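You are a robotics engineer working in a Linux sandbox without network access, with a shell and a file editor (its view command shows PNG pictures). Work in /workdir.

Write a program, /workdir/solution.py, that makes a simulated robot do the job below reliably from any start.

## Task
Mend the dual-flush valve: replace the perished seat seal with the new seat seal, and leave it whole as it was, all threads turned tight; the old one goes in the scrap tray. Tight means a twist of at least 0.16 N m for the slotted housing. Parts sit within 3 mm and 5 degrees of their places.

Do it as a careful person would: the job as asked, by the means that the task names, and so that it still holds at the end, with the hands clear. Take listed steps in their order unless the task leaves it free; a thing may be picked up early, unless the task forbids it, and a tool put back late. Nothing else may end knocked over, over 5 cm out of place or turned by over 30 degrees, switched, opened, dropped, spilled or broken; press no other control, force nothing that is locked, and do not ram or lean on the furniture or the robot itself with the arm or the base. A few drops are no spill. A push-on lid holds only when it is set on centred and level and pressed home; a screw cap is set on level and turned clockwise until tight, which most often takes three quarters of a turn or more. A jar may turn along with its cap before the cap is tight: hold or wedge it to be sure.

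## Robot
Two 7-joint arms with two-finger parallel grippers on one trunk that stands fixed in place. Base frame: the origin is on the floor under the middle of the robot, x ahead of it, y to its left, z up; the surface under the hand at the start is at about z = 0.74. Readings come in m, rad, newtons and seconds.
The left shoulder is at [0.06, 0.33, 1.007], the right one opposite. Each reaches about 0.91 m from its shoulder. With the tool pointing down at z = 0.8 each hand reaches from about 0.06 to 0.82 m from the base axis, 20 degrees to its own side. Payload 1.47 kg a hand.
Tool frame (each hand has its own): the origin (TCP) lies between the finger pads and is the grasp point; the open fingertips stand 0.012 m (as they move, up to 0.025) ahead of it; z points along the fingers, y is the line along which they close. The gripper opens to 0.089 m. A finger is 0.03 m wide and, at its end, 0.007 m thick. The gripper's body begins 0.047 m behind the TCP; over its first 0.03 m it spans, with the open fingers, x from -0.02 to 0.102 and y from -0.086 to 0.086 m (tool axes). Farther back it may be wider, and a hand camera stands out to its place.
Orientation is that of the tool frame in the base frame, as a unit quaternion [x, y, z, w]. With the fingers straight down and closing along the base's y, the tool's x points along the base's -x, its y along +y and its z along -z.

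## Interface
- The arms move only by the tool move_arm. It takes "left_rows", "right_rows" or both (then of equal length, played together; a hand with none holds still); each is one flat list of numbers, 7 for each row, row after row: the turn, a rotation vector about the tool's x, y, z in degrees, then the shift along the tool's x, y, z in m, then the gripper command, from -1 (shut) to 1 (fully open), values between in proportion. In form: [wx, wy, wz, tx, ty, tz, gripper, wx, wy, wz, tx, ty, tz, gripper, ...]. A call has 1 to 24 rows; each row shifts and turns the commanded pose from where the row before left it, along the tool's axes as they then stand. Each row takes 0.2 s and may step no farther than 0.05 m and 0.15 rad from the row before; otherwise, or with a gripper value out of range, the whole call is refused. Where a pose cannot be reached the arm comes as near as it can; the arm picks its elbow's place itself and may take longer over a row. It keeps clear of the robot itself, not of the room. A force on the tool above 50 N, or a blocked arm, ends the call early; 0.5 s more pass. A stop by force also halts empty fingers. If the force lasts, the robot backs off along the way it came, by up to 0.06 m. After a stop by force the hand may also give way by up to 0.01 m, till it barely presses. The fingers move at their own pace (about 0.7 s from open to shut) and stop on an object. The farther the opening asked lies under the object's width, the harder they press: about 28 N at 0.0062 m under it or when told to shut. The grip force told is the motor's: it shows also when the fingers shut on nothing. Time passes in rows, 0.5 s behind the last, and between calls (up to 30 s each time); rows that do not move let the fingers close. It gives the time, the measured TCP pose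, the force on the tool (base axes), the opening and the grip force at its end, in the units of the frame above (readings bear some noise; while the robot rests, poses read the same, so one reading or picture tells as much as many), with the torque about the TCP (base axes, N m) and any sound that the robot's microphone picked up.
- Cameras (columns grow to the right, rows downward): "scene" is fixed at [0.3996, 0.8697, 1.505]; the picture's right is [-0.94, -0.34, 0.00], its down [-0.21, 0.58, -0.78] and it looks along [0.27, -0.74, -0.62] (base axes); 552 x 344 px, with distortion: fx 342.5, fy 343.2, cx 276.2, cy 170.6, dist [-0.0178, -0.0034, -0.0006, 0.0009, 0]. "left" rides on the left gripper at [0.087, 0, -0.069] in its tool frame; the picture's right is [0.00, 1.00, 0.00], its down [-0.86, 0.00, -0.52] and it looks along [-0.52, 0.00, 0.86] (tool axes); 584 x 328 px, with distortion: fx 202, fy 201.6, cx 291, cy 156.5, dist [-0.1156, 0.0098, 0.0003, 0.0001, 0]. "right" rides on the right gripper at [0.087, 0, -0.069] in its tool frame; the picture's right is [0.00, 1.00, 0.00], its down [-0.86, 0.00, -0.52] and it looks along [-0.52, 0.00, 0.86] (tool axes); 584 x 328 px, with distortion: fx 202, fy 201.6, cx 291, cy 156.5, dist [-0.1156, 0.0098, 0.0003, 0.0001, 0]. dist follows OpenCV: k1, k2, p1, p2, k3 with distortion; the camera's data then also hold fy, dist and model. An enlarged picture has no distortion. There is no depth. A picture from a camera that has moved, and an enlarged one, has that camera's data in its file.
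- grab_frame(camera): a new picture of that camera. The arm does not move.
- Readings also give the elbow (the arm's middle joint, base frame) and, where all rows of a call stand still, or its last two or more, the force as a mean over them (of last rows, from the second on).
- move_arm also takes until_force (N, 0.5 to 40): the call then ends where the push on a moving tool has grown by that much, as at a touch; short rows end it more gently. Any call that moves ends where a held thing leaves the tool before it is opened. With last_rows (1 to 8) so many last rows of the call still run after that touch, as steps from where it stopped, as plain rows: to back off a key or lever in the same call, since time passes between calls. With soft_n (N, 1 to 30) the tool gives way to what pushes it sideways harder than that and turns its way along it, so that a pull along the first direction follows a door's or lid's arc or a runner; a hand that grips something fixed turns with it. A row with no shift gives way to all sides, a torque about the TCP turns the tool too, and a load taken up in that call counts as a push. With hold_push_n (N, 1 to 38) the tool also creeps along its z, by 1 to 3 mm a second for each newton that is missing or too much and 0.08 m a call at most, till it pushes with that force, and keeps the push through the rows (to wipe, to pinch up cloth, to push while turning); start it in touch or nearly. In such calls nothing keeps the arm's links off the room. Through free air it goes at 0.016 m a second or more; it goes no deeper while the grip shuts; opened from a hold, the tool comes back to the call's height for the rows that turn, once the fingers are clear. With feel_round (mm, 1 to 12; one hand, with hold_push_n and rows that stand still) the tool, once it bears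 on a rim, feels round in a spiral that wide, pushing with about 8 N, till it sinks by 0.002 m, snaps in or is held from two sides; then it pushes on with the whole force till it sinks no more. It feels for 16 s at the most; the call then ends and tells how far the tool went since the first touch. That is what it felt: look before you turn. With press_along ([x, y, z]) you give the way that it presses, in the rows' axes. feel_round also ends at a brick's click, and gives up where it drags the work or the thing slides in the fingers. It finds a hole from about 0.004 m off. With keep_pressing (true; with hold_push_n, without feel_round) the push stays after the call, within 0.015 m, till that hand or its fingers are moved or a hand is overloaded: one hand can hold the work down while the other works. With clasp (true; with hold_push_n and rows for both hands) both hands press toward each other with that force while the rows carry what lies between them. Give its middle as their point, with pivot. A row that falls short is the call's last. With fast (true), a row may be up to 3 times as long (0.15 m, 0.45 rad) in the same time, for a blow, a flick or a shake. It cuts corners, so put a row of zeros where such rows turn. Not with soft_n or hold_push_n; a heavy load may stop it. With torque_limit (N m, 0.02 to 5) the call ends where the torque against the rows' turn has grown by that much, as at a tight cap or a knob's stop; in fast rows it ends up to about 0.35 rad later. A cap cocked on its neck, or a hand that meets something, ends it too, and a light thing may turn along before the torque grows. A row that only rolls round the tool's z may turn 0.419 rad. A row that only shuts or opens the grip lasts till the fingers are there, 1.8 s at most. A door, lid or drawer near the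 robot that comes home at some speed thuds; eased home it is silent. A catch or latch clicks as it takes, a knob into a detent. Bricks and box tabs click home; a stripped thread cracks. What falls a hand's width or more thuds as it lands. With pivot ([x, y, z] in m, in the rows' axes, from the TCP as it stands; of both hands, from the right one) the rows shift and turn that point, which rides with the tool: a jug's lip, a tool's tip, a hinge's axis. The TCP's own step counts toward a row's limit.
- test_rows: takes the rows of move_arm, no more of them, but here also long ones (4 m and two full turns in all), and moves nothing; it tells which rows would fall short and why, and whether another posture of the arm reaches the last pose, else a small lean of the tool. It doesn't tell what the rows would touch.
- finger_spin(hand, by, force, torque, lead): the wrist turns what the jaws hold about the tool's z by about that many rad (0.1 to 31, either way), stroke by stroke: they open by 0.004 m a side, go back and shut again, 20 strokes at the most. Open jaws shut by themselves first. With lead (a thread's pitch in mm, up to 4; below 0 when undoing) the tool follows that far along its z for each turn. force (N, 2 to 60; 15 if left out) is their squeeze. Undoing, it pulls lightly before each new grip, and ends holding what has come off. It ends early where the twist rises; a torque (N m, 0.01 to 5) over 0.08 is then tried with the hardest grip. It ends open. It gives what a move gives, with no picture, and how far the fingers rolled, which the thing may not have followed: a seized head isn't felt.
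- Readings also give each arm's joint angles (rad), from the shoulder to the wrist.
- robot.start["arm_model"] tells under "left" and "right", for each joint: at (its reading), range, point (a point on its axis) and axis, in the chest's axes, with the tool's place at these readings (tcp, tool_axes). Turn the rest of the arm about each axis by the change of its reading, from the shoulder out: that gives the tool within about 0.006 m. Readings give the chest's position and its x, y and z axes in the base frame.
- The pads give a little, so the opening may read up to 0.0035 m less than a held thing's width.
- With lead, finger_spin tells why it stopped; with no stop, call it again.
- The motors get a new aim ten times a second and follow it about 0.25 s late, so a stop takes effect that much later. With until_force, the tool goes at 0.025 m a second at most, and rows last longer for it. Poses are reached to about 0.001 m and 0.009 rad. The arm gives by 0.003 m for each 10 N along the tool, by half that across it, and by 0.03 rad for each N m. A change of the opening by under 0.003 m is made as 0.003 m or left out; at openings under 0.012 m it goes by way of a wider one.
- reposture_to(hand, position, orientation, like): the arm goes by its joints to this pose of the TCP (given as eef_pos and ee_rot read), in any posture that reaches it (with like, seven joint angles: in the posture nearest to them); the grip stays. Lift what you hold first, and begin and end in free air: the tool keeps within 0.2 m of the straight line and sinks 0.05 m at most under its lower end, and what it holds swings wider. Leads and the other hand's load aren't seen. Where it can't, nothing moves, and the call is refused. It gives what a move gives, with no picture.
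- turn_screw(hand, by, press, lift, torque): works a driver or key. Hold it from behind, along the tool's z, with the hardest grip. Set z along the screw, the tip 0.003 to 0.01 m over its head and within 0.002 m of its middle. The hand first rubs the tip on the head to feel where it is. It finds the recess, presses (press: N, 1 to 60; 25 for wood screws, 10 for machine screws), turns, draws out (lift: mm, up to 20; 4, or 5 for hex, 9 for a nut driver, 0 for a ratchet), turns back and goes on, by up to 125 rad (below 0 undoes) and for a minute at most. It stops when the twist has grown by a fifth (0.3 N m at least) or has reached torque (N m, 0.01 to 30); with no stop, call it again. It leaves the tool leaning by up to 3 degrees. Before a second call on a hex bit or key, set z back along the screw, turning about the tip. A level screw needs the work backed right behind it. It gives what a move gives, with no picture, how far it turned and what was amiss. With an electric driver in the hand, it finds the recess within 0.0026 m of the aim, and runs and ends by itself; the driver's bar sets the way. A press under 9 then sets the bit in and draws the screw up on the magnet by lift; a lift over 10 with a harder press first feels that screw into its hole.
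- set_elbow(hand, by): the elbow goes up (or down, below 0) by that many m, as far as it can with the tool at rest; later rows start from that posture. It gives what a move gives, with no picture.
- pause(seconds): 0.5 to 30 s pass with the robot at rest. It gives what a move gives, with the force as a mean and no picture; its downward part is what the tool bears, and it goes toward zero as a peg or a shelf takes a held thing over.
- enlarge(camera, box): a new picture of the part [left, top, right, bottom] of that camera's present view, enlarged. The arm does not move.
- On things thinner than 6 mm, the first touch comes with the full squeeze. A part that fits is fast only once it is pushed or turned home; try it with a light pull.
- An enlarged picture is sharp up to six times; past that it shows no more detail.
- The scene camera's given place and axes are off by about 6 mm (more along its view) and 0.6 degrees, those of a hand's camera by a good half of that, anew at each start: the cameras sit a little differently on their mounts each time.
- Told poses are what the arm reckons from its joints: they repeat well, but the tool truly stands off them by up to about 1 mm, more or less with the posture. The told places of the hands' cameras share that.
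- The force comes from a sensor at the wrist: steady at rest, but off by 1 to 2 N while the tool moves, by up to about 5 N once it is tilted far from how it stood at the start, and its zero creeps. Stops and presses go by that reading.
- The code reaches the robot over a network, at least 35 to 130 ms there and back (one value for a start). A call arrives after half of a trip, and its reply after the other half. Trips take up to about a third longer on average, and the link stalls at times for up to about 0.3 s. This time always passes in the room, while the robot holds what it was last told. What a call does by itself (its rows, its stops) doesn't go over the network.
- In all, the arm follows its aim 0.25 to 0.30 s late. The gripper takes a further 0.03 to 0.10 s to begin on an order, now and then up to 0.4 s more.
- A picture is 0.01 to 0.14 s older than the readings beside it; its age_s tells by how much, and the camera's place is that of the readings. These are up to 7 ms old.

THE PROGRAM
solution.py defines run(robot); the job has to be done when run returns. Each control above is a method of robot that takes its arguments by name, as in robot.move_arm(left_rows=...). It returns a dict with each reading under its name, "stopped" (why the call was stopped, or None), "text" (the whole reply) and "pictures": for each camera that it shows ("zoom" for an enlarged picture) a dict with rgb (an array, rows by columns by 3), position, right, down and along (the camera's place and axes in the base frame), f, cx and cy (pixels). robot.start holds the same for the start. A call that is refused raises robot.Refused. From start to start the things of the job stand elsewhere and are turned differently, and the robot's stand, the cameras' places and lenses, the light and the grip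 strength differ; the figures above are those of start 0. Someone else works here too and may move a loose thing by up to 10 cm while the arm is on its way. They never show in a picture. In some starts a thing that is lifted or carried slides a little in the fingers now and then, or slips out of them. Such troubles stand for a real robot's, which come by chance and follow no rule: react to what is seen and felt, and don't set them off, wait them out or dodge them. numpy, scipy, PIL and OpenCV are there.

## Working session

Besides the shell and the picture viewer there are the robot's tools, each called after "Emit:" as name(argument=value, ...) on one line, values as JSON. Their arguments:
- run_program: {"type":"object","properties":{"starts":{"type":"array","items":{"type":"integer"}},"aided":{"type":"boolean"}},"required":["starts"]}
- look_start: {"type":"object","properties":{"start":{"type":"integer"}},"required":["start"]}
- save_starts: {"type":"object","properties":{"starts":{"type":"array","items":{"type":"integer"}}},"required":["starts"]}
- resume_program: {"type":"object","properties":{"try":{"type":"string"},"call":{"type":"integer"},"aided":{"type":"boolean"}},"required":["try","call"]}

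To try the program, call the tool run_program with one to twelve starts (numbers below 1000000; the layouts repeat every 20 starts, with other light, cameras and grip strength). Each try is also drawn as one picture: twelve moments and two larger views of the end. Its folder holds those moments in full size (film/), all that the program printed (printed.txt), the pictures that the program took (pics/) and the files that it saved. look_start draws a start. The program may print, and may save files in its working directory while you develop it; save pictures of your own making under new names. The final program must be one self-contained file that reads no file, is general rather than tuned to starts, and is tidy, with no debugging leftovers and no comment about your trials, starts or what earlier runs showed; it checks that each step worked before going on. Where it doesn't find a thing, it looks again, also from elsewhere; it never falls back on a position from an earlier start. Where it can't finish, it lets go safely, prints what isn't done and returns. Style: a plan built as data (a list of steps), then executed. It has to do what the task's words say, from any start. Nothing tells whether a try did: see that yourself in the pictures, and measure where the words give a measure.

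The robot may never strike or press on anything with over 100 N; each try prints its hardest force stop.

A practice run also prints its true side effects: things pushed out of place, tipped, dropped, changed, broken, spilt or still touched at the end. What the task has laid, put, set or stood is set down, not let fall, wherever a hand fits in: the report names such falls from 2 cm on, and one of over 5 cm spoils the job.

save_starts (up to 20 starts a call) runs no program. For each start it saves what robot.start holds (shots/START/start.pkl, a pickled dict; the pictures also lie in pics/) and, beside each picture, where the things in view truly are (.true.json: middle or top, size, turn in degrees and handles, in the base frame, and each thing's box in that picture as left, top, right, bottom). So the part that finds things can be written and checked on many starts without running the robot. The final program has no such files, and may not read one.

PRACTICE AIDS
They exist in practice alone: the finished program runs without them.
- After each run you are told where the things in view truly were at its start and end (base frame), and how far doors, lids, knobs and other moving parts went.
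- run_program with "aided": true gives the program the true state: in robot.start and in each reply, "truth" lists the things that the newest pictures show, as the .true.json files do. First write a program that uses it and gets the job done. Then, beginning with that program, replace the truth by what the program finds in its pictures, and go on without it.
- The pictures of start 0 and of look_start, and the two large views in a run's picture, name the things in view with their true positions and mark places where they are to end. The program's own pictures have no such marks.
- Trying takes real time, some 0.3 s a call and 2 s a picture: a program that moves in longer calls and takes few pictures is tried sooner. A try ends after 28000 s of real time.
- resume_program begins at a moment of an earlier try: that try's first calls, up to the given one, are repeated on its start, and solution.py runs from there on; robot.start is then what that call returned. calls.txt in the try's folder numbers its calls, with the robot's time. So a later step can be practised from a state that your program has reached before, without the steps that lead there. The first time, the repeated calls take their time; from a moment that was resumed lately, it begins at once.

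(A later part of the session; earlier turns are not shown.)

```bash
cd /workdir; cat -n dev/p1.py
```

```text
     1	"""Mend a dual-flush valve: strip it, swap its seat seal and build it up again.
     2	
     3	Every loose part is a ring or a cup on the valve's upright tube. The hand carries each one leaning
     4	forward and pinched near the fingers' lowest corner, so that the gripper's body passes the tube
     5	and its camera sees the part side on. Parts are found by colour and then measured by laying their
     6	outlines on the edges of the picture. Only the housing's thread is worked from above.
     7	"""
     8	import functools
     9	import math
    10	from dataclasses import dataclass, field
    11	
    12	import cv2
    13	import numpy as np
    14	from scipy.ndimage import gaussian_filter1d
    15	from scipy.spatial.transform import Rotation
    16	
    17	# ---------------------------------------------------------------- geometry
    18	
    19	UP = np.array([0.0, 0.0, 1.0])
    20	UPSIDE_DOWN = np.diag([-1.0, 1.0, -1.0])
    21	
    22	
    23	def unit(v):
    24	    return v / np.maximum(np.linalg.norm(v, axis=-1, keepdims=True), 1e-12)
    25	
    26	
    27	def spin(rotvec):
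    28	    return Rotation.from_rotvec(rotvec).as_matrix()
    29	
    30	
    31	def ramp(x, zero, one):
    32	    return np.clip((x - zero) / (one - zero), 0.0, 1.0)
    33	
    34	
    35	def apart(a, b):
    36	    """The distance between places, heights left aside."""
    37	    return np.linalg.norm((np.asarray(a) - b)[..., :2], axis=-1)
    38	
    39	
    40	def at_height(points, z):
    41	    moved = np.array(points, float)
    42	    moved[..., 2] = z
    43	    return moved
    44	
    45	
    46	def turned(yaw):
    47	    """A turn about the vertical (degrees), or one for each of several angles."""
    48	    return spin(np.multiply.outer(np.radians(yaw), UP))
    49	
    50	
    51	def tool_axes(yaw, lean):
    52	    """The fingers point down, leaning forward by lean towards the heading yaw (degrees)."""
    53	    return turned(yaw) @ spin([0, -math.radians(lean), 0]) @ UPSIDE_DOWN
    54	
    55	
    56	def level_axes(axes):
    57	    """Ahead, sideways and up, for a tool whose fingers close level."""
    58	    side = unit(axes[:, 1] * [1, 1, 0])
    59	    return np.column_stack([np.cross(side, UP), side, UP])
    60	
    61	
    62	def lattice(*spans):
    63	    """All combinations of the (first, last, step) spans, one to a row."""
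    64	    ticks = [np.arange(first, last + step / 2, step) for first, last, step in spans]
    65	    return np.stack(np.meshgrid(*ticks, indexing="ij"), -1).reshape(-1, len(spans))
    66	
    67	
    68	@dataclass
    69	class Fix:
    70	    """Where a thing is: its origin, its axes, and the share of its edges that a picture bears out."""
    71	    base: np.ndarray
    72	    axes: np.ndarray = field(default_factory=lambda: np.eye(3))
    73	    quality: float = 0.0
    74	    points: int = 0         # on those edges
    75	
    76	    @property
    77	    def axis(self):
    78	        return self.axes[:, 2]
    79	
    80	    @property
    81	    def tilt(self):
    82	        return math.degrees(math.acos(np.clip(self.axis[2], -1, 1)))
    83	
    84	    @property
    85	    def on_end(self):
    86	        return abs(self.axis[2]) > 0.96
    87	
    88	
    89	def best_of(fixes, least):
    90	    """The best of the fixes that are better than least; None if there is none."""
    91	    return max((fix for fix in fixes if fix and fix.quality > least), key=lambda fix: fix.quality, default=None)
    92	
    93	
    94	@dataclass(frozen=True)
    95	class Shape:
    96	    """Coaxial drums (radius, bottom, top, rounding below, rounding above).
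    97	
    98	    A rounding of None marks an end that runs on into something else and so has no edge.
    99	    Given the radii of the bores at both ends, it shows the edges within its outline too."""
   100	    drums: tuple
   101	    bores: tuple = ()
   102	
   103	    @property
   104	    def radius(self):
   105	        return max(drum[0] for drum in self.drums)
   106	
   107	    @property
   108	    def height(self):
   109	        return max(drum[2] for drum in self.drums)
   110	
   111	    def middle(self, fix):
   112	        return fix.base + self.height / 2 * fix.axis
   113	
   114	    def sole(self, axis):
   115	        """How far its lowest point lies under its middle when its axis points this way."""
   116	        across = math.sqrt(max(0.0, 1 - axis[2] ** 2))
   117	        return max(drum[0] * across + (self.height / 2 - level) * axis[2] for drum in self.drums for level in drum[1:3])
   118	
   119	    def footing(self, fix):
   120	        """The point under its middle, at the height of its lowest point."""
   121	        return self.middle(fix) - self.sole(fix.axis) * UP
   122	
   123	    def resting(self, footing, axes):
   124	        """Its base when it rests on this footing."""
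   125	        return footing + self.sole(axes[:, 2]) * UP - self.height / 2 * axes[:, 2]
   126	
   127	    def hoops(self, fix):
   128	        """Points all round its ends and its waist."""
   129	        hoop = self.radius * turned(np.arange(0, 360, 30))[:, 0]
   130	        return fix.base + np.concatenate([hoop + share * self.height * UP for share in (0, 0.5, 1)]) @ fix.axes.T
   131	
   132	    def edges(self, base, axes, eye, count=14):
   133	        """Points on the outline seen from eye, their tangents, their outward sides, which are in sight."""
   134	        axis, base = axes[:, 2], np.asarray(base, float)[..., None, :]
   135	        height = np.sum((eye - base) * axis, -1, keepdims=True)
   136	        across = eye - base - height * axis
   137	        span = np.maximum(np.linalg.norm(across, axis=-1, keepdims=True), 1e-9)
   138	        near, side = across / span, np.cross(axis, across / span)
   139	        steps = ((np.arange(count) + 0.5) / count)[:, None]
   140	        found = []
   141	
   142	        def radial(angle):
   143	            return np.cos(angle) * near + np.sin(angle) * side
   144	
   145	        def add(points, tangents, outward, swell=0.0):
   146	            normals = unit(np.cross(tangents, points - eye))
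   147	            normals *= np.where(np.sum(normals * outward, -1, keepdims=True) < 0, -1, 1)
   148	            found.append((points + swell * normals, tangents + 0 * points, normals))
   149	
   150	        for radius, low, high, soft_low, soft_high in self.drums:
   151	            limb = np.arccos(np.minimum(radius / span, 1.0))
   152	            near_arc, far_arc = (2 * steps - 1) * limb, limb + steps * 2 * (np.pi - limb)
   153	            for level, soft, sign in ((low, soft_low, -1), (high, soft_high, 1)):
   154	                if soft is not None:
   155	                    facing = (height - level) * sign / span
   156	                    out = radial(np.where(facing > 0, far_arc, near_arc))
   157	                    add(base + (radius - soft) * out + (level - sign * soft) * axis,
   158	                        np.cross(axis, out), out + sign * axis, soft)
   159	                    if self.bores and soft < 0.001 and np.all(facing > 0.2):
   160	                        out = radial(near_arc)
   161	                        rim = base + (radius - soft / 2) * out + (level - sign * soft / 2) * axis
   162	                        add(rim, np.cross(axis, out), out)
   163	            if high - low > 0.002:
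   164	                levels = np.linspace(low + (soft_low or 0), high - (soft_high or 0),
   165	                                     2 + min(count, int((high - low) * count / 0.04)))
   166	                for out in (radial(limb), radial(-limb)):
   167	                    add(base + radius * out + (levels[1:, None] + levels[:-1, None]) / 2 * axis, axis, out)
   168	        for bore, level, sign in zip(self.bores, (0.0, self.height), (-1, 1)):
   169	            if bore and np.all((height - level) * sign > 0.2 * span):
   170	                out = radial(np.concatenate([steps, steps + 1]) * np.pi)
   171	                add(base + bore * out + level * axis, np.cross(axis, out), -out)
   172	        points, tangents, normals = (np.concatenate(group, -2) for group in zip(*found))
   173	        return points, tangents, normals, ~self.hides(points + 0.0005 * normals - base, axis, eye - base)
   174	
   175	    def hides(self, points, axis, eye):
   176	        """Which of the points one of the drums hides from eye."""
   177	        hidden = np.zeros(points.shape[:-1], bool)
   178	        if len(self.drums) == 1:
   179	            return hidden
   180	        rays = eye - points
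   181	        rise, level = rays @ axis + 1e-12, points @ axis
   182	        flat_points, flat_rays = points - level[..., None] * axis, rays - rise[..., None] * axis
   183	        closest = -np.sum(flat_points * flat_rays, -1) / np.sum(flat_rays ** 2, -1)
   184	        for radius, low, high, soft_low, soft_high in self.drums:
   185	            soft = 0.3 * max(soft_low or 0, soft_high or 0)
   186	            ends = (np.array([low + soft, high - soft]) - level[..., None]) / rise[..., None]
   187	            enter, leave = np.maximum(ends.min(-1), 0), ends.max(-1)
   188	            within = flat_points + np.clip(closest, enter, leave)[..., None] * flat_rays
   189	            hidden |= (leave > enter) & (np.linalg.norm(within, axis=-1) < radius - soft)
   190	        return hidden
   191	
   192	
   193	@dataclass(frozen=True)
   194	class Squashed:
   195	    """A rubber shape pressed to a share of its width along its y."""
   196	    shape: Shape
   197	    share: float
   198	
   199	    def edges(self, base, axes, eye, count=14):
   200	        stretch = axes @ np.diag([self.share ** -0.5, self.share, 1]) @ axes.T
   201	        origin, undo = np.asarray(base)[..., None, :], np.linalg.inv(stretch)
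   202	        points, tangents, normals, seen = self.shape.edges(base, axes, origin + (eye - origin) @ undo, count)
   203	        return origin + (points - origin) @ stretch, unit(tangents @ stretch), unit(normals @ undo), seen
   204	
   205	
   206	class OpenFingers:
   207	    """The straight edges of the wide open fingers as their own camera sees them, in the tool's axes."""
   208	    # Each edge of the finger on the +y side: its two ends and its outward side, in mm.
   209	    LINES = np.array([[[14.5, 52.6, 9.0], [14.5, 52.6, -3.5], [0, 1, 0]],
   210	                      [[14.5, 53.4, -7.0], [14.5, 53.4, -16.0], [0, 1, 0]],
   211	                      [[14.5, 47.2, 10.7], [14.5, 50.7, 10.7], [0, 0, 1]],
   212	                      [[10.0, 44.75, 10.8], [-10.0, 44.75, 10.8], [0, -1, 0]],
   213	                      [[-14.5, 44.4, 6.0], [-14.5, 44.4, -22.0], [0, -1, 0]]]) / 1000
   214	
   215	    def edges(self, base, axes, eye, count=10):
   216	        lines = np.concatenate([self.LINES, self.LINES * [1, -1, 1]]) @ axes.T
   217	        first, last, outward = np.repeat(lines, count, 0).transpose(1, 0, 2)
   218	        steps = np.tile(np.linspace(0, 1, count), len(lines))[:, None]
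   219	        points = np.asarray(base)[..., None, :] + first + steps * (last - first)
   220	        normals = unit(np.cross(last - first, points - eye))
   221	        normals *= np.where(np.sum(normals * outward, -1, keepdims=True) < 0, -1, 1)
   222	        return points, unit(last - first) + 0 * points, normals, np.ones(points.shape[:-1], bool)
   223	
   224	
   225	# ---------------------------------------------------------------- pictures
   226	
   227	GAMMA = 2.2
   228	TABLE_GREEN = np.exp([-0.03, 0.15, 0.03])       # the table's red, green and blue to one another, without a cast
   229	# Each colour: its hue's middle and half width (degrees), its least and most saturation.
   230	COLOURS = {"blue": (217, 20, 0.40, 2.0), "yellow": (48, 14, 0.45, 2.0), "green": (132, 25, 0.34, 2.0),
   231	           "red": (2, 11, 0.42, 2.0), "orange": (16, 9, 0.45, 2.0), "brown": (35, 25, 0.18, 0.72)}
   232	
   233	
   234	def hsv(rgb):
   235	    return np.moveaxis(cv2.cvtColor((rgb / 255).astype(np.float32), cv2.COLOR_RGB2HSV), -1, 0)
   236	
   237	
   238	def sample(image, uv):
   239	    """The image's values at an array of pixel places."""
   240	    flat = uv.reshape(-1, 2).astype(np.float32)
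   241	    padded = np.resize(flat, (len(flat) // 1024 + 1, 1024, 2))
   242	    values = cv2.remap(image, padded, None, cv2.INTER_LINEAR, borderMode=cv2.BORDER_REPLICATE)
   243	    return values.reshape(-1, *image.shape[2:])[:len(flat)].reshape(uv.shape[:-1] + image.shape[2:])
   244	
   245	
   246	class View:
   247	    """A picture, with the place and the axes (right, down, along) of its camera and that camera's white balance."""
   248	
   249	    def __init__(self, picture, eye=None, axes=None, balance=None):
   250	        self.picture, self.rgb = picture, picture["rgb"].astype(np.float32)
   251	        self.eye = np.array(picture["position"]) if eye is None else eye
   252	        self.axes = np.column_stack([picture[k] for k in ("right", "down", "along")]) if axes is None else axes
   253	        self.focal = np.array([picture["f"], picture.get("fy", picture["f"])])
   254	        self.middle = np.array([picture["cx"], picture["cy"]])
   255	        self.lens = picture.get("dist", np.zeros(5))
   256	        self.size = np.array(self.rgb.shape[1::-1])
   257	        self.grain = max(1.0, picture["f"] / 260)  # pixels to the finest step worth looking at
   258	        self.balance = self.white_balance() if balance is None else balance
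   259	        self.smooth = cv2.GaussianBlur(self.rgb, (0, 0), 0.6 * self.grain) * self.balance.astype(np.float32)
   260	        self.tint = functools.lru_cache(self.tint)
   261	
   262	    def white_balance(self):
   263	        """The gains that give the table before the robot its true green."""
   264	        spots = self.project(lattice((0.26, 0.6, 0.01), (-0.5, 0.5, 0.01), (TABLE, TABLE, 1)))
   265	        logs = np.log(sample(cv2.blur(self.rgb, (5, 5)), spots[self.shows(spots)]) + 3)
   266	        logs = logs[logs @ [-0.5, 1, -0.5] > 0.05]
   267	        gains = np.log(TABLE_GREEN) - (np.median(logs - logs[:, 1:2], 0) if len(logs) else np.log(TABLE_GREEN))
   268	        return np.exp(gains - gains.mean())
   269	
   270	    def project(self, points):
   271	        local = (np.asarray(points) - self.eye) @ self.axes
   272	        x, y = np.moveaxis(local[..., :2] / np.maximum(local[..., 2:], 1e-3), -1, 0)
   273	        k1, k2, p1, p2, k3 = self.lens
   274	        r2 = np.minimum(x * x + y * y, 6.0)
   275	        k = 1 + r2 * (k1 + r2 * (k2 + r2 * k3))
   276	        bent = [x * k + 2 * p1 * x * y + p2 * (r2 + 2 * x * x), y * k + 2 * p2 * x * y + p1 * (r2 + 2 * y * y)]
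   277	        return np.stack(bent, -1) * self.focal + self.middle
   278	
   279	    def shows(self, uv, margin=2):
   280	        return np.all((uv >= margin) & (uv <= self.size - 1 - margin), axis=-1)
   281	
   282	    def tint(self, colour):
   283	        """How well each pixel suits a colour, from 0 to 1."""
   284	        hue, saturation, value = hsv(self.smooth)
   285	        if colour in ("grey", "table"):
   286	            greenness = np.log(self.smooth + 3) @ np.float32([-0.5, 1, -0.5])
   287	            bare = (greenness > 0.1) & (saturation < 0.33) & (value > 0.18)
   288	            usual = float(np.median(greenness[bare])) if bare.mean() > 0.05 else 0.16
   289	            likeness = (ramp(greenness, usual - 0.035, usual - 0.085) * ramp(greenness, -0.12, -0.06)
   290	                        if colour == "grey" else ramp(np.abs(greenness - usual), 0.09, 0.06))
   291	            return likeness * ramp(saturation, 0.38, 0.3) * ramp(value, 0.12, 0.2)
   292	        middle, width, least, most = COLOURS[colour]
   293	        return (ramp(np.abs((hue - middle + 180) % 360 - 180), width + 3, width - 3) * ramp(value, 0.02, 0.06)
   294	                * ramp(saturation, least - 0.08, least + 0.08) * ramp(saturation, most + 0.05, most - 0.05))
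   295	
   296	
   297	def match(view, shape, colour, bases, axes=np.eye(3), slack=0.002):
   298	    """The one of the bases at which the shape stands out best, by colour or else by plain contrast."""
   299	    image, scores = view.tint(colour) if colour else view.smooth, []
   300	
   301	    def change(points, way):
   302	        return sample(image, view.project(points - slack * way)) - sample(image, view.project(points + slack * way))
   303	
   304	    for some in np.array_split(bases, len(bases) // 1500 + 1):
   305	        points, tangents, normals, seen = shape.edges(some, axes, view.eye, 8)
   306	        step = change(points, normals)
   307	        if not colour:
   308	            step = ramp(np.linalg.norm(step, axis=-1) - np.linalg.norm(change(points, tangents), axis=-1), 4, 30)
   309	        counted = seen & view.shows(view.project(points + slack * normals))
   310	        scores.append(np.sum(step * counted, -1) / np.maximum(counted.sum(-1), 0.7 * seen.sum(-1) + 1e-6))
   311	    scores = np.concatenate(scores)
   312	    close = (scores > scores.max() - 0.03) & (np.linalg.norm(bases - bases[scores.argmax()], axis=1) < 4 * slack)
   313	    return Fix(bases[close].mean(0), axes, float(scores.max()))
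   314	
   315	
   316	def feel_edges(view, points, tangents, reach):
   317	    """For each model point: its pixel, its normal, how far along that the picture's edge lies, its weight."""
   318	    uv = view.project(points)
   319	    along = unit(view.project(points + 1e-4 * tangents) - uv)
   320	    out = along[:, ::-1] * [1, -1]
   321	    steps = np.arange(-int(2 * reach + 8), int(2 * reach + 8) + 1) * 0.5
   322	    grid = steps[None, :, None, None] * out[:, None, None] + np.array([[-1], [0], [1]]) * along[:, None, None]
   323	    profile = sample(view.rgb, uv[:, None, None] + view.grain * grid).mean(2)
   324	    # An edge is chosen as the eye would see it, but placed in linear light, where blur doesn't shift it.
   325	    strength, sharp = (2 * np.linalg.norm(gaussian_filter1d(values, 1.4, axis=1, order=1), axis=-1)
   326	                       for values in (profile, (profile / 255) ** GAMMA))
   327	    peaks = (strength >= np.roll(strength, 1, 1)) & (strength > np.roll(strength, -1, 1)) & (np.abs(steps) <= reach)
   328	    merit = peaks * np.sqrt(strength) * np.exp(-0.5 * (steps / (0.6 * reach)) ** 2)
   329	    each, best = np.arange(len(uv)), np.clip(merit.argmax(1), 2, len(steps) - 3)
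   330	    weight = ramp(strength[each, best], 1.5, 6.0) * (merit.max(1) > 0)
   331	    best += np.argmax([sharp[each, best + k] for k in (-1, 0, 1)], 0) - 1
   332	    before, peak, after = (sharp[each, best + k] for k in (-1, 0, 1))
   333	    fine = np.clip(0.5 * (before - after) / np.minimum(before - 2 * peak + after, -1e-9), -0.7, 0.7)
   334	    return uv, out, steps[best] + 0.5 * fine, weight
   335	
   336	
   337	def fit(view, shape, guess, shifts, turns=(0, 0, 0), prior=None):
   338	    """Shift and turn a shape until its edges lie on those of the picture.
   339	
   340	    shifts (m) and turns (degrees) tell how far it may lie from the prior, along the prior's axes."""
   341	    prior = prior or guess
   342	    spread = np.maximum(np.r_[shifts, np.radians(turns)], 1e-7)
   343	    frame, base, axes = prior.axes, guess.base, guess.axes
   344	    for reach in (4, 3, 2.5, 2, 1.5, 1.5):
   345	        points, tangents, _, seen = shape.edges(base, axes, view.eye)
   346	        seen &= view.shows(view.project(points), 3 * view.grain)
   347	        if seen.sum() < 10:
   348	            return Fix(base, axes)
   349	        points = points[seen]
   350	        uv, out, miss, weight = feel_edges(view, points, tangents[seen], reach)
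   351	        moves = list(frame.T) + [np.cross(turn, points - base) for turn in frame.T]
   352	        slope = np.stack([np.sum((view.project(points + 1e-5 * move) - uv) * out, -1) for move in moves], -1)
   353	        slope *= spread / (1e-5 * view.grain)
   354	        twist = Rotation.from_matrix(axes @ frame.T).as_rotvec()
   355	        off, step = np.r_[(base - prior.base) @ frame, twist @ frame] / spread, np.zeros(6)
   356	        for width in np.array([0.7, 0.45, 0.3, 0.25]) * reach:
   357	            trust = weight / (1 + ((miss - slope @ step) / width) ** 2) ** 2
   358	            step = np.linalg.solve(slope.T @ (slope * trust[:, None]) + np.eye(6), slope.T @ (trust * miss) - off)
   359	        base, axes = base + frame @ (step * spread)[:3], spin(frame @ (step * spread)[3:]) @ axes
   360	    lengths = np.sort(np.linalg.norm(uv[:, None] - uv, axis=-1), axis=1)[:, 1:3].mean(1)
   361	    quality = np.average(weight * (np.abs(miss - slope @ step) < 0.8), weights=lengths)
   362	    return Fix(base, axes, float(quality), len(points))
   363	
   364	
   365	def best_fit(view, shape, guess, shifts, turns=(0, 0, 0), prior=None):
   366	    """The best of several fits begun a little apart, since a highlight can draw one astray."""
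   367	    nudges = np.array([[0, 0, 0], [0, 0, 0.002], [0, 0, -0.002], [0.003, 0, 0], [-0.003, 0, 0]])
   368	    fits = [fit(view, shape, Fix(guess.base + guess.axes @ nudge, guess.axes), shifts, turns, prior or guess)
   369	            for nudge in nudges]
   370	    return max(fits, key=lambda found: found.quality - 0.03 * (found is not fits[0]))
   371	
   372	
   373	# ---------------------------------------------------------------- the valve's parts
   374	
   375	@dataclass(frozen=True)
   376	class Part:
   377	    name: str
   378	    colour: str
   379	    shape: Shape
   380	    seat: float            # the height of its bottom on the valve, from the tube's top
   381	    width: float           # where it is pinched
   382	    pinch: float           # the height of the fingers' lowest corner over its bottom
   383	    bores: tuple           # the radii of its openings below and on top
   384	    grip: float = 0.0      # the opening asked for to hold it; the fingers shut fully on all but rubber
   385	    rights: float = 16     # the tilt (degrees) from which it surely falls back on its bottom
   386	
   387	    @property
   388	    def opening(self):
   389	        return 2 * self.shape.radius + 0.017
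   390	
   391	    @property
   392	    def grey(self):
   393	        return self.colour == "grey"
   394	
   395	    @property
   396	    def rubber(self):
   397	        return self.grip > 0
   398	
   399	    @property
   400	    def one_way(self):
   401	        """Whether its ends differ, so that it can be upside down."""
   402	        return len(self.shape.drums) > 1 or self.bores[0] != self.bores[1]
   403	
   404	    @property
   405	    def ends(self):
   406	        """Its axes on either end, as far as they differ."""
   407	        return [np.eye(3), UPSIDE_DOWN] if self.one_way else [np.eye(3)]
   408	
   409	    def tilted(self, tilts, step):
   410	        """Its axes at these tilts, pointing every way, as far as they differ (degrees)."""
   411	        return [turned(yaw) @ spin([0, math.radians(tilt), 0]) for tilt in tilts for yaw in range(0, 360, step)
   412	                if self.one_way or (tilt, yaw) < (90, 180)]
   413	
   414	    @property
   415	    def bored(self):
   416	        return Shape(self.shape.drums, self.bores)
   417	
   418	    def flipped(self, fix):
   419	        """The pose with its ends changed over."""
   420	        return Fix(fix.base + self.shape.height * fix.axis, fix.axes @ UPSIDE_DOWN, fix.quality)
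   421	
   422	    def leans(self, fix):
   423	        """Whether it is tipped off its end or its side by enough to matter."""
   424	        return abs((fix.tilt + 45) % 90 - 45) > min(10, 0.4 / self.shape.height)
   425	
   426	
   427	def drum(radius, height, rounding=0.0005):
   428	    return Shape(((radius, 0.0, height, 0.0005, rounding),))
   429	
   430	
   431	CAP = Part("top cap", "blue", drum(0.0155, 0.022, 0.003), -0.016, 0.031, 0.002, (0.0117, 0.0))
   432	COLLAR = Part("stop collar", "yellow", drum(0.019, 0.018), -0.054, 0.038, 0.0015, (0.012, 0.012))
   433	HOUSING = Part("slotted housing", "grey", Shape(((0.029, 0.034, 0.12, None, 0.0055), (0.0296, 0.0, 0.018, 0.0, None))),
   434	               -0.169, 0.058, 0.078, (0.026, 0.0125))
   435	RING = Part("ballast ring", "grey", drum(0.018, 0.012), -0.094, 0.036, 0.0015, (0.0125, 0.0125))
   436	FLOAT = Part("half-flush float", "green", drum(0.0225, 0.04), -0.134, 0.045, 0.008, (0.012, 0.012))
   437	DISC = Part("lift disc", "red", Shape(((0.023, 0.0, 0.006, 0.0005, 0.0005), (0.016, 0.006, 0.016, None, 0.0005))),
   438	            -0.150, 0.032, 0.0075, (0.012, 0.012), rights=71)
   439	OLD_SEAL = Part("perished seat seal", "brown", drum(0.024, 0.008), -0.158, 0.048, -0.006, (0.015, 0.015), 0.027)
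   440	NEW_SEAL = Part("new seat seal", "orange", drum(0.024, 0.008), -0.158, 0.048, -0.006, (0.015, 0.015), 0.034)
   441	
   442	TUBE = Shape(((0.011, -0.03, 0.0, None, 0.0005),))
   443	TUBE_MOUTH = Shape(TUBE.drums, (0.0, 0.009))
   444	VALVE_HEAD = Shape(((0.0155, -0.016, 0.006, 0.0005, 0.003), (0.011, -0.036, -0.016, None, None),
   445	                    (0.019, -0.054, -0.036, 0.0005, 0.0005)))
   446	RING_FACE = Shape(((0.018, 0.0115, 0.012, 0.0, 0.0),), (0.0, 0.0125))   # its sides only mirror their surroundings
   447	TRAY = drum(0.07, 0.035, 0.003)
   448	
   449	TABLE = 0.74
   450	TUBE_HEIGHT = 0.239     # of its top over the table
   451	PLATE = 0.018           # of the stand's plate
   452	CLAMPS = (-0.048, 0.048)        # to either side of the tube
   453	TRAY_FLOOR = 0.004
   454	BOARD = 0.006           # of the board that the new seal comes on
   455	PEDESTAL = 0.016        # of the new seal's bottom
   456	STUD = 0.021            # of the pedestal's top, within the new seal
   457	THREAD_PITCH = 0.0025
   458	THREAD_TURN = 735       # degrees from tight to free
   459	STROKE = 245            # degrees that the wrist turns the housing in one grip
   460	TIGHT = 0.25            # N m
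   461	
   462	
   463	# ---------------------------------------------------------------- making out a lying part
   464	
   465	def guess_at(view, part, footings, axes, slack):
   466	    """The one of the footings on which a part with these axes stands out best."""
   467	    shape, bases = part.shape, part.shape.resting(footings, axes)
   468	    if len(bases) > 2000:
   469	        radius, _, top = shape.drums[0][:3]
   470	        probes = [axes @ [0, radius - 0.004, top - 0.002], shape.height / 2 * axes[:, 2] + (radius - 0.003) * UP]
   471	        spots = view.project(bases[:, None] + probes)
   472	        liking = np.max(sample(view.tint(part.colour), spots) * view.shows(spots), -1)
   473	        bases = bases[np.argsort(-liking)[:int(np.clip(np.sum(liking > 0.3), 1, 16000))]]
   474	    if part is RING and abs(axes[2, 2]) > 0.8:
   475	        return match(view, RING_FACE, None, bases, axes, 0.002)
   476	    if part is RING and np.linalg.norm(view.eye - bases[0]) < 0.2:      # a low view shows the table in its face
   477	        return match(view, part.bored, None, bases, axes, 0.002)
   478	    return match(view, shape, part.colour, bases, axes, slack + 0.03 * shape.height * (abs(axes[2, 2]) < 0.99))
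   479	
   480	
   481	def guesses(view, part, footings, poses, slack):
   482	    """A guess for each of the poses, the best first."""
   483	    return sorted((guess_at(view, part, footings, axes, slack) for axes in poses), key=lambda fix: -fix.quality)
   484	
   485	
   486	def best_pose(view, shape, resting, tipping, last):
   487	    """The pose that the picture's edges bear out best, from guesses that may only turn and others that may tip too.
   488	
   489	    One that points the same way as the last known pose has the benefit of the doubt."""
   490	    def merit(fix):
   491	        return fix.points * (fix.quality - 0.42) * (1.5 if fix.axis @ last.axis > 0.8 else 1.0)
   492	
   493	    def best(starts, tips):
   494	        fits = [best_fit(view, shape, guess, 0.006 - 0.003 * np.abs(guess.axes[2]),
   495	                         [10, 10, 0] if tips else 8 * np.abs(guess.axes[2]))
   496	                for guess in starts if guess.quality > 0.35]
   497	        return max(fits, key=merit, default=Fix(np.zeros(3)))
   498	
   499	    rests = best(resting, False)
   500	    leans = best(tipping, True) if rests.quality < 0.72 else rests
   501	    return leans if not resting or leans.quality > max(rests.quality + 0.1, 0.78) else rests
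   502	
   503	
   504	def make_out(view, part, footings, last):
   505	    """How a part lies on one of the footings; None if the view doesn't show it there."""
   506	    ends = guesses(view, part, footings, part.ends, 0.002)
   507	    sides = guesses(view, part, footings, part.tilted([90], 10), 0.002)
   508	    sides = [guess for guess in sides if guess.quality > sides[0].quality - 0.1]
   509	    aslant = guesses(view, part, footings, part.tilted([20, 40, 60, 120, 140, 160], 30), 0.002)[:4]
   510	    found = best_pose(view, part.bored, ends + sides, aslant + sides[:2], last)
   511	    return found if found.quality > 0.6 else None
```

```bash
cd /workdir; sed -n 1,470p dev/p2.py | cat -n
```

```text
     1	
     2	# ---------------------------------------------------------------- pinching
     3	
     4	FULL_GAP = 0.0888
     5	PAD = 0.015             # half a finger's width
     6	WRIST = 0.247           # how far it lies behind the TCP
     7	BULGE = 0.14            # how far the wrist keeps from the tube, for its motor that may stand out to any side
     8	LEAN = 42               # degrees: the gripper's body clears the tube, and its camera the table
     9	LEAN_RANGE = (-68, 45)  # between these the hand can bring its fingertips down on the table
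    10	LEANS = (LEAN, -48, 32, 22, -30, 0)
    11	SWING = 16              # degrees by which a hand heads outward, away from its wrist's stop
    12	SWINGS = np.array([SWING, 8, 26, 36, 46, 58, 72, *range(90, 346, 15)])
    13	
    14	
    15	def fingertips(gap):
    16	    """How far the fingertips stand ahead of the TCP at this opening."""
    17	    return float(np.interp(gap, [0.022, 0.036, 0.046, 0.058, 0.07, FULL_GAP],
    18	                           [0.025, 0.0246, 0.0236, 0.0217, 0.019, 0.0123]))
    19	
    20	
    21	def lowest_corner(axes, gap):
    22	    """The height of the fingers' lowest corner over the TCP."""
    23	    return axes[2, 2] * fingertips(gap) - abs(axes[2, 0]) * PAD
    24	
    25	
    26	def hand_balls(gap):
    27	    """Balls (x, y, z, radius) in the tool's axes that cover the fingers, the gripper's body and its camera."""
    28	    tip, y = fingertips(gap), gap / 2
    29	    half = np.array([[-0.01, y + 0.004, tip - 0.005, 0.006], [0.01, y + 0.004, tip - 0.005, 0.006],
    30	                     [-0.009, y + 0.007, tip - 0.025, 0.008], [0.009, y + 0.007, tip - 0.025, 0.008],
    31	                     [0.0, y + 0.012, -0.03, 0.016], [0.0, 0.055, -0.07, 0.026],
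    32	                     [0.087, 0.015, -0.076, 0.016], [0.087, 0.04, -0.076, 0.016],
    33	                     [0.045, 0.015, -0.09, 0.02], [0.0, 0.015, -0.1, 0.036], [-0.037, 0.0, -0.095, 0.02],
    34	                     [0.0, 0.0, -0.17, 0.048]])
    35	    return np.concatenate([half, half * [1, -1, 1, 1]])
    36	
    37	
    38	def pinch_place(part, fix, axes, floor=0.0):
    39	    """Where the TCP is when it pinches a part, the fingertips staying over the floor.
    40	
    41	    A standing part is taken with the fingers' lowest corner. Any other is taken with the middle of the
    42	    fingertips, short enough of its far end for the hand to stand it on that end."""
    43	    height, tip, corner = part.shape.height, fingertips(part.width), lowest_corner(axes, part.width)
    44	    if fix.tilt < (35 if part.rubber else 20):
    45	        edge = np.clip(-axes[2, 0] / math.sin(math.radians(LEAN)), -1, 1) * PAD
    46	        position = at_height(fix.base - axes @ [edge, 0, tip], fix.base[2] + part.pinch - corner)
    47	    else:
    48	        aslant, crosswise, along = fix.axis @ axes
    49	        depth = min(part.pinch + 0.006 * abs(along) + PAD * abs(aslant), height + 0.002)
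    50	        level = height / 2 if abs(crosswise) > 0.7 else height - depth if along > 0.3 else depth
    51	        position = fix.base + level * fix.axis - (tip - 0.006) * axes[:, 2]
    52	    return at_height(position, max(position[2], floor + 0.001 - corner))
    53	
    54	
    55	def standoff(part, fix, axes):
    56	    """From where the hand pinches a part to where its camera sees the part whole."""
    57	    sole = part.shape.sole(fix.axis)
    58	    if sole > 0.035 and abs(axes[2, 0]) > 0.1:
    59	        return 0.01 * UP - 0.055 * unit(axes[:, 2] * [1, 1, 0])
    60	    return (0.035 + sole / 2) * UP
    61	
    62	
    63	def landing(part, axis):
    64	    """The lean with which to set down a part whose axis points this way in the tool, and the part's tilt then.
    65	
    66	    It is stood upright where the hand can lean that far, and else laid on its side."""
    67	    if abs(axis[1]) > 0.7:
    68	        return 20.0, 90.0
    69	    upright = math.degrees(math.atan2(-axis[0], -axis[2]))
    70	    lean = np.clip(upright, *LEAN_RANGE)
    71	    if abs(upright - lean) <= part.rights:
    72	        return lean, abs(upright - lean)
    73	    sideways = upright - math.copysign(90, upright)
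    74	    lean = np.clip(sideways, *LEAN_RANGE)
    75	    return lean, 90 + abs(sideways - lean)
    76	
    77	
    78	@dataclass(frozen=True)
    79	class Block:
    80	    """Something to keep clear of: an upright square with this half side, grown all round by the radius."""
    81	    place: Fix
    82	    radius: float
    83	    top: float
    84	    half: float = 0.0
    85	    hollow: bool = False
    86	
    87	    def beside(self, points):
    88	        """How far the points lie from it, heights left aside."""
    89	        over = np.abs((points - self.place.base) @ self.place.axes[:, :2]) - self.half
    90	        distance = np.linalg.norm(np.maximum(over, 0), axis=-1) + np.minimum(over.max(-1), 0)
    91	        return (np.abs(distance) if self.hollow else distance) - self.radius
    92	
    93	
    94	def clearance(balls, blocks):
    95	    """The least distance between any of the balls (x, y, z, radius) and any of the blocks."""
    96	    gaps = [np.maximum(block.beside(balls[..., :3]), balls[..., 2] - block.top) - balls[..., 3] for block in blocks]
    97	    return np.min(gaps, axis=(0, -1))
    98	
    99	
   100	# ---------------------------------------------------------------- the arms
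   101	
   102	SWIFT, FAST, BRISK, SLOW = 0.0499, 0.04, 0.005, 0.0025      # m a row
   103	REACH = 0.82            # from the shoulder, for the hand leaning forward
   104	EASY_POSTURE = [1.2, -0.5, -0.45, 1.7, -0.25, 1.9, -2.4]
   105	IN_REACH, OTHER_POSTURE = "every row is in reach", "another posture"
   106	
   107	
   108	class Mishap(Exception):
   109	    """Something went wrong that another try may put right."""
   110	
   111	
   112	class Arm:
   113	    """One arm with its gripper and camera. Moves are reckoned from where it last reported to be."""
   114	
   115	    def __init__(self, robot, side):
   116	        self.robot, self.side, self.reading = robot, side, robot.start
   117	        self.outward = 1 if side == "left" else -1
   118	        chest_axes = np.array(robot.start["chest axes"])
   119	        self.shoulder = robot.start["chest position"] + robot.start["arm_model"][side]["point"][0] @ chest_axes
   120	        self.opening = FULL_GAP
   121	        self.frame = robot.start["pictures"][side]
   122	        told = View(self.frame)
   123	        self.mount = self.axes.T @ (told.eye - self.position), self.axes.T @ told.axes
   124	        self.balance = told.balance
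   125	
   126	    def read(self, name):
   127	        return np.array(self.reading[f"{self.side}_{name}"])
   128	
   129	    @property
   130	    def position(self):
   131	        return self.read("eef_pos")
   132	
   133	    @property
   134	    def axes(self):
   135	        return Rotation.from_quat(self.read("ee_rot")).as_matrix()
   136	
   137	    @property
   138	    def ahead(self):
   139	        return level_axes(self.axes)[:, 0]
   140	
   141	    @property
   142	    def gap(self):
   143	        return float(self.read("finger_gap"))
   144	
   145	    @property
   146	    def pressing(self):
   147	        return self.read("gripper_force") > 0.45
   148	
   149	    @property
   150	    def twisted(self):
   151	        """Whether the upper arm, the wrist or the hand is turned over from the easy posture."""
   152	        _, _, upper_roll, _, wrist_roll, wrist_bend, hand_roll = self.read("joint angles")
   153	        return max(upper_roll, wrist_roll, hand_roll) > 1 or wrist_roll < -1 and wrist_bend < 0.1
   154	
   155	    def straightened(self):
   156	        """The pose with the hand in line with the forearm, in which the wrist can turn over on the spot."""
   157	        wrist = self.position - WRIST * self.axes[:, 2]
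   158	        forearm = unit(wrist - self.read("elbow"))
   159	        bend = math.acos(np.clip(self.axes[:, 2] @ forearm, -1, 1)) * unit(np.cross(self.axes[:, 2], forearm))
   160	        return wrist + WRIST * forearm, spin(bend) @ self.axes
   161	
   162	    def towards(self, points):
   163	        return unit((points - self.shoulder) * [1, 1, 0])
   164	
   165	    def facing(self, points, lean, swing=SWING):
   166	        x, y, _ = self.towards(points).T
   167	        return tool_axes(np.degrees(np.arctan2(y, x)) + self.outward * swing, lean)
   168	
   169	    def strain(self, *points):
   170	        """How hard the worst of these places is to work at, as a distance from the shoulder."""
   171	        distances = apart(points, self.shoulder)
   172	        return max(*distances, *(1.17 - distances))
   173	
   174	    def effort(self, positions, axes):
   175	        """A cost for poses: off the easy heading, at a stretch, or so flat ahead that the wrist nears the table."""
   176	        out, side, fingers = self.towards(positions), axes[..., 1], axes[..., 2]
   177	        swing = self.outward * np.degrees(np.arctan2(-np.sum(side * out, -1), np.cross(out, side)[..., 2]))
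   178	        stretch = np.linalg.norm(positions - WRIST * fingers - self.shoulder, axis=-1)
   179	        flatness = np.abs(np.sum(fingers * out, -1)) * ramp(fingers[..., 2], -0.6, -0.3)
   180	        heading = 0.0001 * np.abs(swing - SWING) + 0.005 * (swing < 5)
   181	        return np.where(stretch < 0.71, heading + 0.3 * np.maximum(stretch - 0.63, 0) + 0.06 * flatness, np.inf)
   182	
   183	    def balls(self, gap, positions, axes, load=()):
   184	        """Balls (x, y, z, radius) that cover the hand, the points of its load, wrist and forearm in these poses."""
   185	        hand = np.vstack([hand_balls(gap), *([*point, 0.0] for point in load)])
   186	        positions = positions[..., None, :]
   187	        wrist = positions - WRIST * axes[..., None, :, 2]
   188	        forearm = wrist + 0.12 * unit(self.shoulder + 0.3 * UP - wrist)
   189	        middles = np.concatenate([positions + hand[:, :3] @ np.swapaxes(axes, -1, -2), wrist, forearm], -2)
   190	        return np.insert(middles, 3, np.append(hand[:, 3], [0.075, 0.06]), -1)
   191	
   192	    def rows(self, stops, pace, turn_pace=0.13):
   193	        rows, position, axes = [], self.position, self.axes
   194	        for goal, goal_axes in stops:
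   195	            turn = Rotation.from_matrix(axes.T @ goal_axes).as_rotvec()
   196	            count = max(1, math.ceil(max(np.linalg.norm(goal - position) / pace, np.linalg.norm(turn) / turn_pace)))
   197	            for _ in range(count):
   198	                rows.append([*np.degrees(turn / count), *((goal - position) @ axes / count)])
   199	                axes = axes @ spin(turn / count)
   200	            position = goal
   201	        return rows
   202	
   203	    def packed(self, rows):
   204	        grip = min(1.0, 2 * self.opening / FULL_GAP - 1)
   205	        return {f"{self.side}_rows": [float(number) for row in rows for number in (*row, grip)]}
   206	
   207	    def verdict(self, *stops):
   208	        return self.robot.test_rows(**self.packed(self.rows(stops, 1.0, 1.5)))["text"]
   209	
   210	    def reaches(self, *stops):
   211	        return IN_REACH in self.verdict(*stops)
   212	
   213	    def play(self, rows, **limit):
   214	        """Run the rows; True if a limit ended them, or a report of a loss while the fingers still press on rubber."""
   215	        for first in range(0, len(rows), 24):
   216	            self.reading = self.robot.move_arm(**self.packed(rows[first:first + 24]), **limit)
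   217	            why = self.reading["stopped"]
   218	            if why and limit and ("as was asked" in why or "torque" in why):
   219	                return True
   220	            if why and "left the tool" in why and self.opening and self.pressing:
   221	                return True
   222	            if why or "out of reach" in self.reading["text"]:
   223	                raise Mishap(why or "a pose was out of reach")
   224	        return False
   225	
   226	    def move(self, *stops, pace=FAST):
   227	        if self.play(self.rows(stops, pace)):
   228	            self.play(self.rows(stops[-1:], pace))
   229	
   230	    def shift(self, step, pace=FAST):
   231	        self.move((self.position + step, self.axes), pace=pace)
   232	
   233	    def feel(self, step, force, pace=BRISK):
   234	        """Shift until done or until something pushes back with this force; True if something did."""
   235	        return self.play(self.rows([(self.position + step, self.axes)], pace), until_force=force)
   236	
   237	    def creep(self, goal, force=6, pace=BRISK):
   238	        """Go to a place close to things, along a way that should be free."""
   239	        for _ in range(2):
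   240	            if not self.feel(goal - self.position, force, pace):
   241	                return
   242	        raise Mishap("something is in the hand's way")
   243	
   244	    def roll(self, degrees, pace=20, lead=0.0, **limit):
   245	        """Turn about the tool's z, advancing by lead for each turn; True if the limit ended it."""
   246	        count = max(1, math.ceil(abs(degrees) / pace))
   247	        return self.play([[0, 0, degrees / count, 0, 0, lead * degrees / count / 360]] * count, **limit)
   248	
   249	    def wait(self, seconds):
   250	        self.reading = self.robot.pause(seconds=seconds)
   251	
   252	    def set_opening(self, opening):
   253	        self.opening = opening
   254	        for _ in range(3):
   255	            self.reading = self.robot.move_arm(**self.packed([[0.0] * 6]))
   256	            if "left the tool" not in (self.reading["stopped"] or ""):
   257	                break
   258	
   259	    def reposture(self, position, axes):
   260	        """Go to a pose by the joints, in the easiest posture; False if there is no way there."""
   261	        try:
   262	            self.reading = self.robot.reposture_to(hand=self.side, position=position.tolist(), like=EASY_POSTURE,
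   263	                                                   orientation=Rotation.from_matrix(axes).as_quat().tolist())
   264	        except self.robot.Refused:
   265	            return False
   266	        return True
   267	
   268	    def view(self, picture):
   269	        eye, axes = self.mount
   270	        return View(picture, self.position + self.axes @ eye, self.axes @ axes, self.balance)
   271	
   272	    def look(self, at=None, radius=None):
   273	        """A whole picture, or an enlarged one of a ball of this radius round a point."""
   274	        if at is not None:
   275	            whole = self.view(self.frame)
   276	            half = whole.size / whole.size[1] * whole.focal[0] * radius / max((at - whole.eye) @ whole.axes[:, 2], 0.05)
   277	            if half[1] < 0.45 * whole.size[1]:
   278	                half = np.maximum(half, whole.size / 12)
   279	                middle = np.clip(whole.project(at), half, whole.size - half)
   280	                box = [int(round(edge)) for edge in (*(middle - half), *(middle + half))]
   281	                return self.view(self.robot.enlarge(camera=self.side, box=box)["pictures"]["zoom"])
   282	        return self.view(self.robot.grab_frame(camera=self.side)["pictures"][self.side])
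   283	
   284	    def calibrate(self):
   285	        """Learn how the camera truly sits from where it sees its own open fingers; True if it did."""
   286	        self.set_opening(FULL_GAP)
   287	        eye, axes = self.mount
   288	        picture = self.look(self.position + self.axes @ [0, 0, -0.003], 0.04).picture
   289	        view, fingers = View(picture, eye, axes, self.balance), OpenFingers()
   290	        shifts = lattice((-0.0105, 0.0105, 0.0015), (-0.0105, 0.0105, 0.0015), (-0.015, 0.015, 0.0025)) @ axes.T
   291	        guess = match(view, fingers, None, shifts, slack=0.001)
   292	        found = fit(view, fingers, guess, [0.005] * 3, [0.35] * 3, Fix(np.zeros(3)))
   293	        if found.quality > 0.7:
   294	            self.mount = found.axes.T @ (eye - found.base), found.axes.T @ axes
   295	        return found.quality > 0.7
   296	
   297	
   298	# ---------------------------------------------------------------- the job
   299	
   300	class Job:
   301	    """What is known about the bench, and the actions that the plan is made of."""
   302	
   303	    def __init__(self, robot):
   304	        self.robot = robot
   305	        self.arms = [Arm(robot, side) for side in ("left", "right")]
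   306	        self.arm = self.main = self.arms[0]
   307	        self.calibrated = set()
   308	        self.table = TABLE
   309	        self.tube = self.plate = self.tray = self.board = None
   310	        self.first_views = [View(robot.start["pictures"][camera]) for camera in ("left", "right", "scene")]
   311	        self.on_tube = {part: part.seat for part in (CAP, COLLAR, HOUSING, RING, FLOAT, DISC, OLD_SEAL)}
   312	        self.lying = {}         # parts off the valve: where each was last seen
   313	        self.held = self.hold = self.held_width = None  # the part in the hand, its pose in the tool, its width there
   314	        self.spent = []         # the tool's axes in approaches that came to nothing
   315	        self.balked = None      # the arm that last failed to get at a place
   316	        self.misses = []        # places where a close look didn't show the part sought
   317	        self.picks = 0          # tries at picking it up
   318	        self.crowded = []       # places where something unknown kept a part from being set down
   319	        self.wound = 0.0        # degrees by which the wrist is rolled over the housing
   320	        self.screwed = THREAD_TURN      # degrees by which the housing is screwed on
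   321	
   322	    # -------- getting about
   323	
   324	    def safe_height(self):
   325	        """The TCP's height at which the hand and what it holds pass over everything."""
   326	        return self.table + TUBE_HEIGHT + 0.066 + (max(self.held.pinch, 0.0) if self.held else 0.0)
   327	
   328	    def rise(self):
   329	        """Go up to the safe height, drawing in or aside on the way if the joints demand it."""
   330	        arm = self.arm
   331	        if arm.position[2] < self.safe_height() - 0.005:
   332	            inward, aside = -0.05 * arm.towards(arm.position), [0, 0.08 * arm.outward, 0]
   333	            tops = [(self.above(arm.position + step), arm.axes) for step in (0, inward, aside, inward + aside)]
   334	            arm.move(next(filter(arm.reaches, tops), (tops[1][0], arm.facing(arm.position, LEAN))), pace=SWIFT)
   335	
   336	    def above(self, positions):
   337	        return at_height(positions, np.maximum(positions[..., 2], self.safe_height()))
   338	
   339	    def carrying_height(self, first, first_axes, last, last_axes):
   340	        """The TCP's lowest height at which the hand and its part pass over everything between two poses."""
   341	        shares = np.linspace(0, 1, 40)[:, None]
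   342	        positions = at_height(first + shares * (last - first), self.table)
   343	        axes = first_axes @ spin(shares * Rotation.from_matrix(first_axes.T @ last_axes).as_rotvec())
   344	        balls = self.arm.balls(self.arm.gap, positions, axes, self.held.shape.hoops(self.hold))
   345	        tops = np.max([block.top * (block.beside(balls[..., :3]) < balls[..., 3] + 0.025)
   346	                       for block in self.blocks(self.held)], 0)
   347	        return self.table + np.max(np.maximum(tops + 0.02, self.table + 0.05) + balls[..., 3] - balls[..., 2])
   348	
   349	    def low_way(self, position, axes):
   350	        """Stops on a way to above a pose that is high only at the tube, so that a part that slips doesn't fall far."""
   351	        def way_off(place, axes):
   352	            base = place + axes @ self.hold.base
   353	            if apart(base, self.tube) > 0.02:
   354	                return [], place
   355	            top, back = place + max(self.tube[2] + 0.028 - base[2], 0.0) * UP, -level_axes(axes)[:, 0]
   356	            return [(top, axes), (top + 0.065 * back, axes)], at_height(top + 0.125 * back, self.table)
   357	
   358	        (outward, first), (inward, last) = way_off(self.arm.position, self.arm.axes), way_off(position, axes)
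   359	        height = max(self.carrying_height(first, self.arm.axes, last, axes), first[2])
   360	        return [*outward, (at_height(first, height), self.arm.axes), (at_height(last, height), axes), *inward[::-1]]
   361	
   362	    def arrive(self, position, axes):
   363	        """Go over everything to above a pose, in a posture that can go down to it; False if there is none."""
   364	        arm, stops = self.arm, [(self.above(position), axes), (position, axes)]
   365	        low = max(position[2], arm.position[2]) < self.safe_height() - 0.005
   366	        if self.held and low and apart(position, arm.position) > 0.02:
   367	            way = self.low_way(position, axes)
   368	            if arm.reaches(*way, (position, axes)):
   369	                arm.move(*way)
   370	                return True
   371	        self.rise()
   372	        verdict = arm.verdict(*stops)
   373	        if OTHER_POSTURE in verdict or IN_REACH in verdict and arm.twisted and not self.held:
   374	            self.untwist(position, axes)
   375	            verdict = arm.verdict(*stops)
   376	        if IN_REACH in verdict:
   377	            arm.move(stops[0])
   378	        return IN_REACH in verdict
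   379	
   380	    def travel(self, position, axes):
   381	        if not self.arrive(position, axes):
   382	            raise Mishap("the place is out of reach")
   383	
   384	    def untwist(self, position, axes):
   385	        """Go by the joints to well above a place, or short of it if it is far, in the arm's easiest posture."""
   386	        arm = self.arm
   387	
   388	        def aloft(position, axes):
   389	            wrist = position - WRIST * axes[:, 2]
   390	            back = max(apart(wrist, arm.shoulder) - 0.48, 0) * arm.towards(wrist)
   391	            return at_height(position - back, max(position[2], self.safe_height() + 0.06)), axes
   392	
   393	        def by_way_of(*pose):
   394	            if arm.reaches(aloft(*pose)):
   395	                arm.move(aloft(*pose))
   396	            return arm.reposture(*aloft(position, axes))
   397	
   398	        self.rise()
   399	        if not (by_way_of(arm.position, arm.axes) or by_way_of(*arm.straightened())):
   400	            self.rest(arm)
   401	            arm.reposture(*aloft(position, axes))
   402	        if self.held and not self.holding():
   403	            raise Mishap(f"the {self.held.name} has left the fingers")
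   404	
   405	    def descend(self, position):
   406	        """Go above a place and straight down to it, gently from the height of the tallest loose part on."""
   407	        arm, gentle = self.arm, position[2] + np.clip(self.table + 0.17 - position[2], 0.02, 0.13)
   408	        gentle = max(gentle, self.safe_height() - 0.13) if self.held else gentle
   409	        if arm.position[2] > gentle:
   410	            arm.move((at_height(position, arm.position[2]), arm.axes), (at_height(position, gentle), arm.axes))
   411	        arm.creep(position, 8)
   412	
   413	    def rest(self, arm):
   414	        """Put an arm away at its own side, untwisting it if that can be done."""
   415	        ahead, aside = (0.14, 0.29) if self.balked else (0.3, 0.1)
   416	        position = at_height(arm.shoulder + [ahead, aside * arm.outward, 0], self.table + 0.43)
   417	        poses = [(position, arm.facing(position, lean, 25)) for lean in (0, LEAN)]
   418	        if arm.position[2] < position[2] - 0.08:
   419	            arm.move((at_height(arm.position, max(arm.position[2], self.safe_height())), arm.axes))
   420	        if (arm.twisted or not arm.reaches(poses[0])) and arm.reposture(*poses[0]):
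   421	            return
   422	        for pose in poses:
   423	            if arm.reaches(pose):
   424	                arm.move(pose)
   425	                return
   426	        raise Mishap(f"the {arm.side} arm finds no way to its side")
   427	
   428	    def use(self, arm):
   429	        """Work with this arm from now on."""
   430	        if arm is not self.arm or self.balked:      # the other arm may have been in the way
   431	            self.rest(self.arms[arm is self.arms[0]])
   432	            self.arm = arm
   433	        for step in ([0, 0, 0], [-0.04, 0.05, 0], [0.08, 0.0, 0.0]):
   434	            if arm not in self.calibrated:
   435	                arm.shift(np.array(step) * [1, -arm.outward, 1])
   436	                if arm.calibrate():
   437	                    self.calibrated.add(arm)
   438	        if arm not in self.calibrated:
   439	            raise Mishap("the camera can't make out its own fingers")
   440	
   441	    def use_best_for(self, *points):
   442	        """Take the main arm if it reaches these places well, else the better one for all, else for the first."""
   443	        def strain(arm, count=None):
   444	            return arm.strain(*points[:count]) + 0.2 * (arm is self.balked)
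   445	
   446	        best = self.main if strain(self.main) < 0.78 else min(self.arms, key=strain)
   447	        self.use(best if strain(best) < REACH else min(self.arms, key=lambda arm: strain(arm, 1)))
   448	
   449	    def hover(self, point):
   450	        """Go to where the camera looks down on a point from the safe height; False if the arm can't."""
   451	        arm = self.arm
   452	        out, distance = arm.towards(point), apart(point, arm.shoulder)
   453	        position = self.above(arm.shoulder * [1, 1, 0] + out * np.clip(distance - 0.1, 0.38, 0.62))
   454	        slope = math.degrees(math.atan2(position[2] + 0.04 - point[2], (point - position) @ out + 0.1))
   455	        return self.arrive(position, arm.facing(point, np.clip(76 - slope, 0, LEAN), 10))
   456	
   457	    def overlook(self, point, radius=None):
   458	        self.hover(point)
   459	        return self.arm.look(point if radius else None, radius)
   460	
   461	    def lookouts(self, around):
   462	        """Views down on one point after the other, until the whole bench has been seen."""
   463	        points = lattice((0.26, 0.74, 0.24), (-0.6, 0.6, 0.3), (self.table, self.table, 1))
   464	        points = points[np.argsort(apart(points, around))]
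   465	        for arm in sorted(self.arms, key=lambda arm: arm is not self.arm)[:1 if self.held else 2]:
   466	            for point in points[np.abs(apart(points, arm.shoulder) - 0.6) < 0.26]:
   467	                self.use(arm)
   468	                if self.hover(point):
   469	                    yield arm.look()
   470	
```

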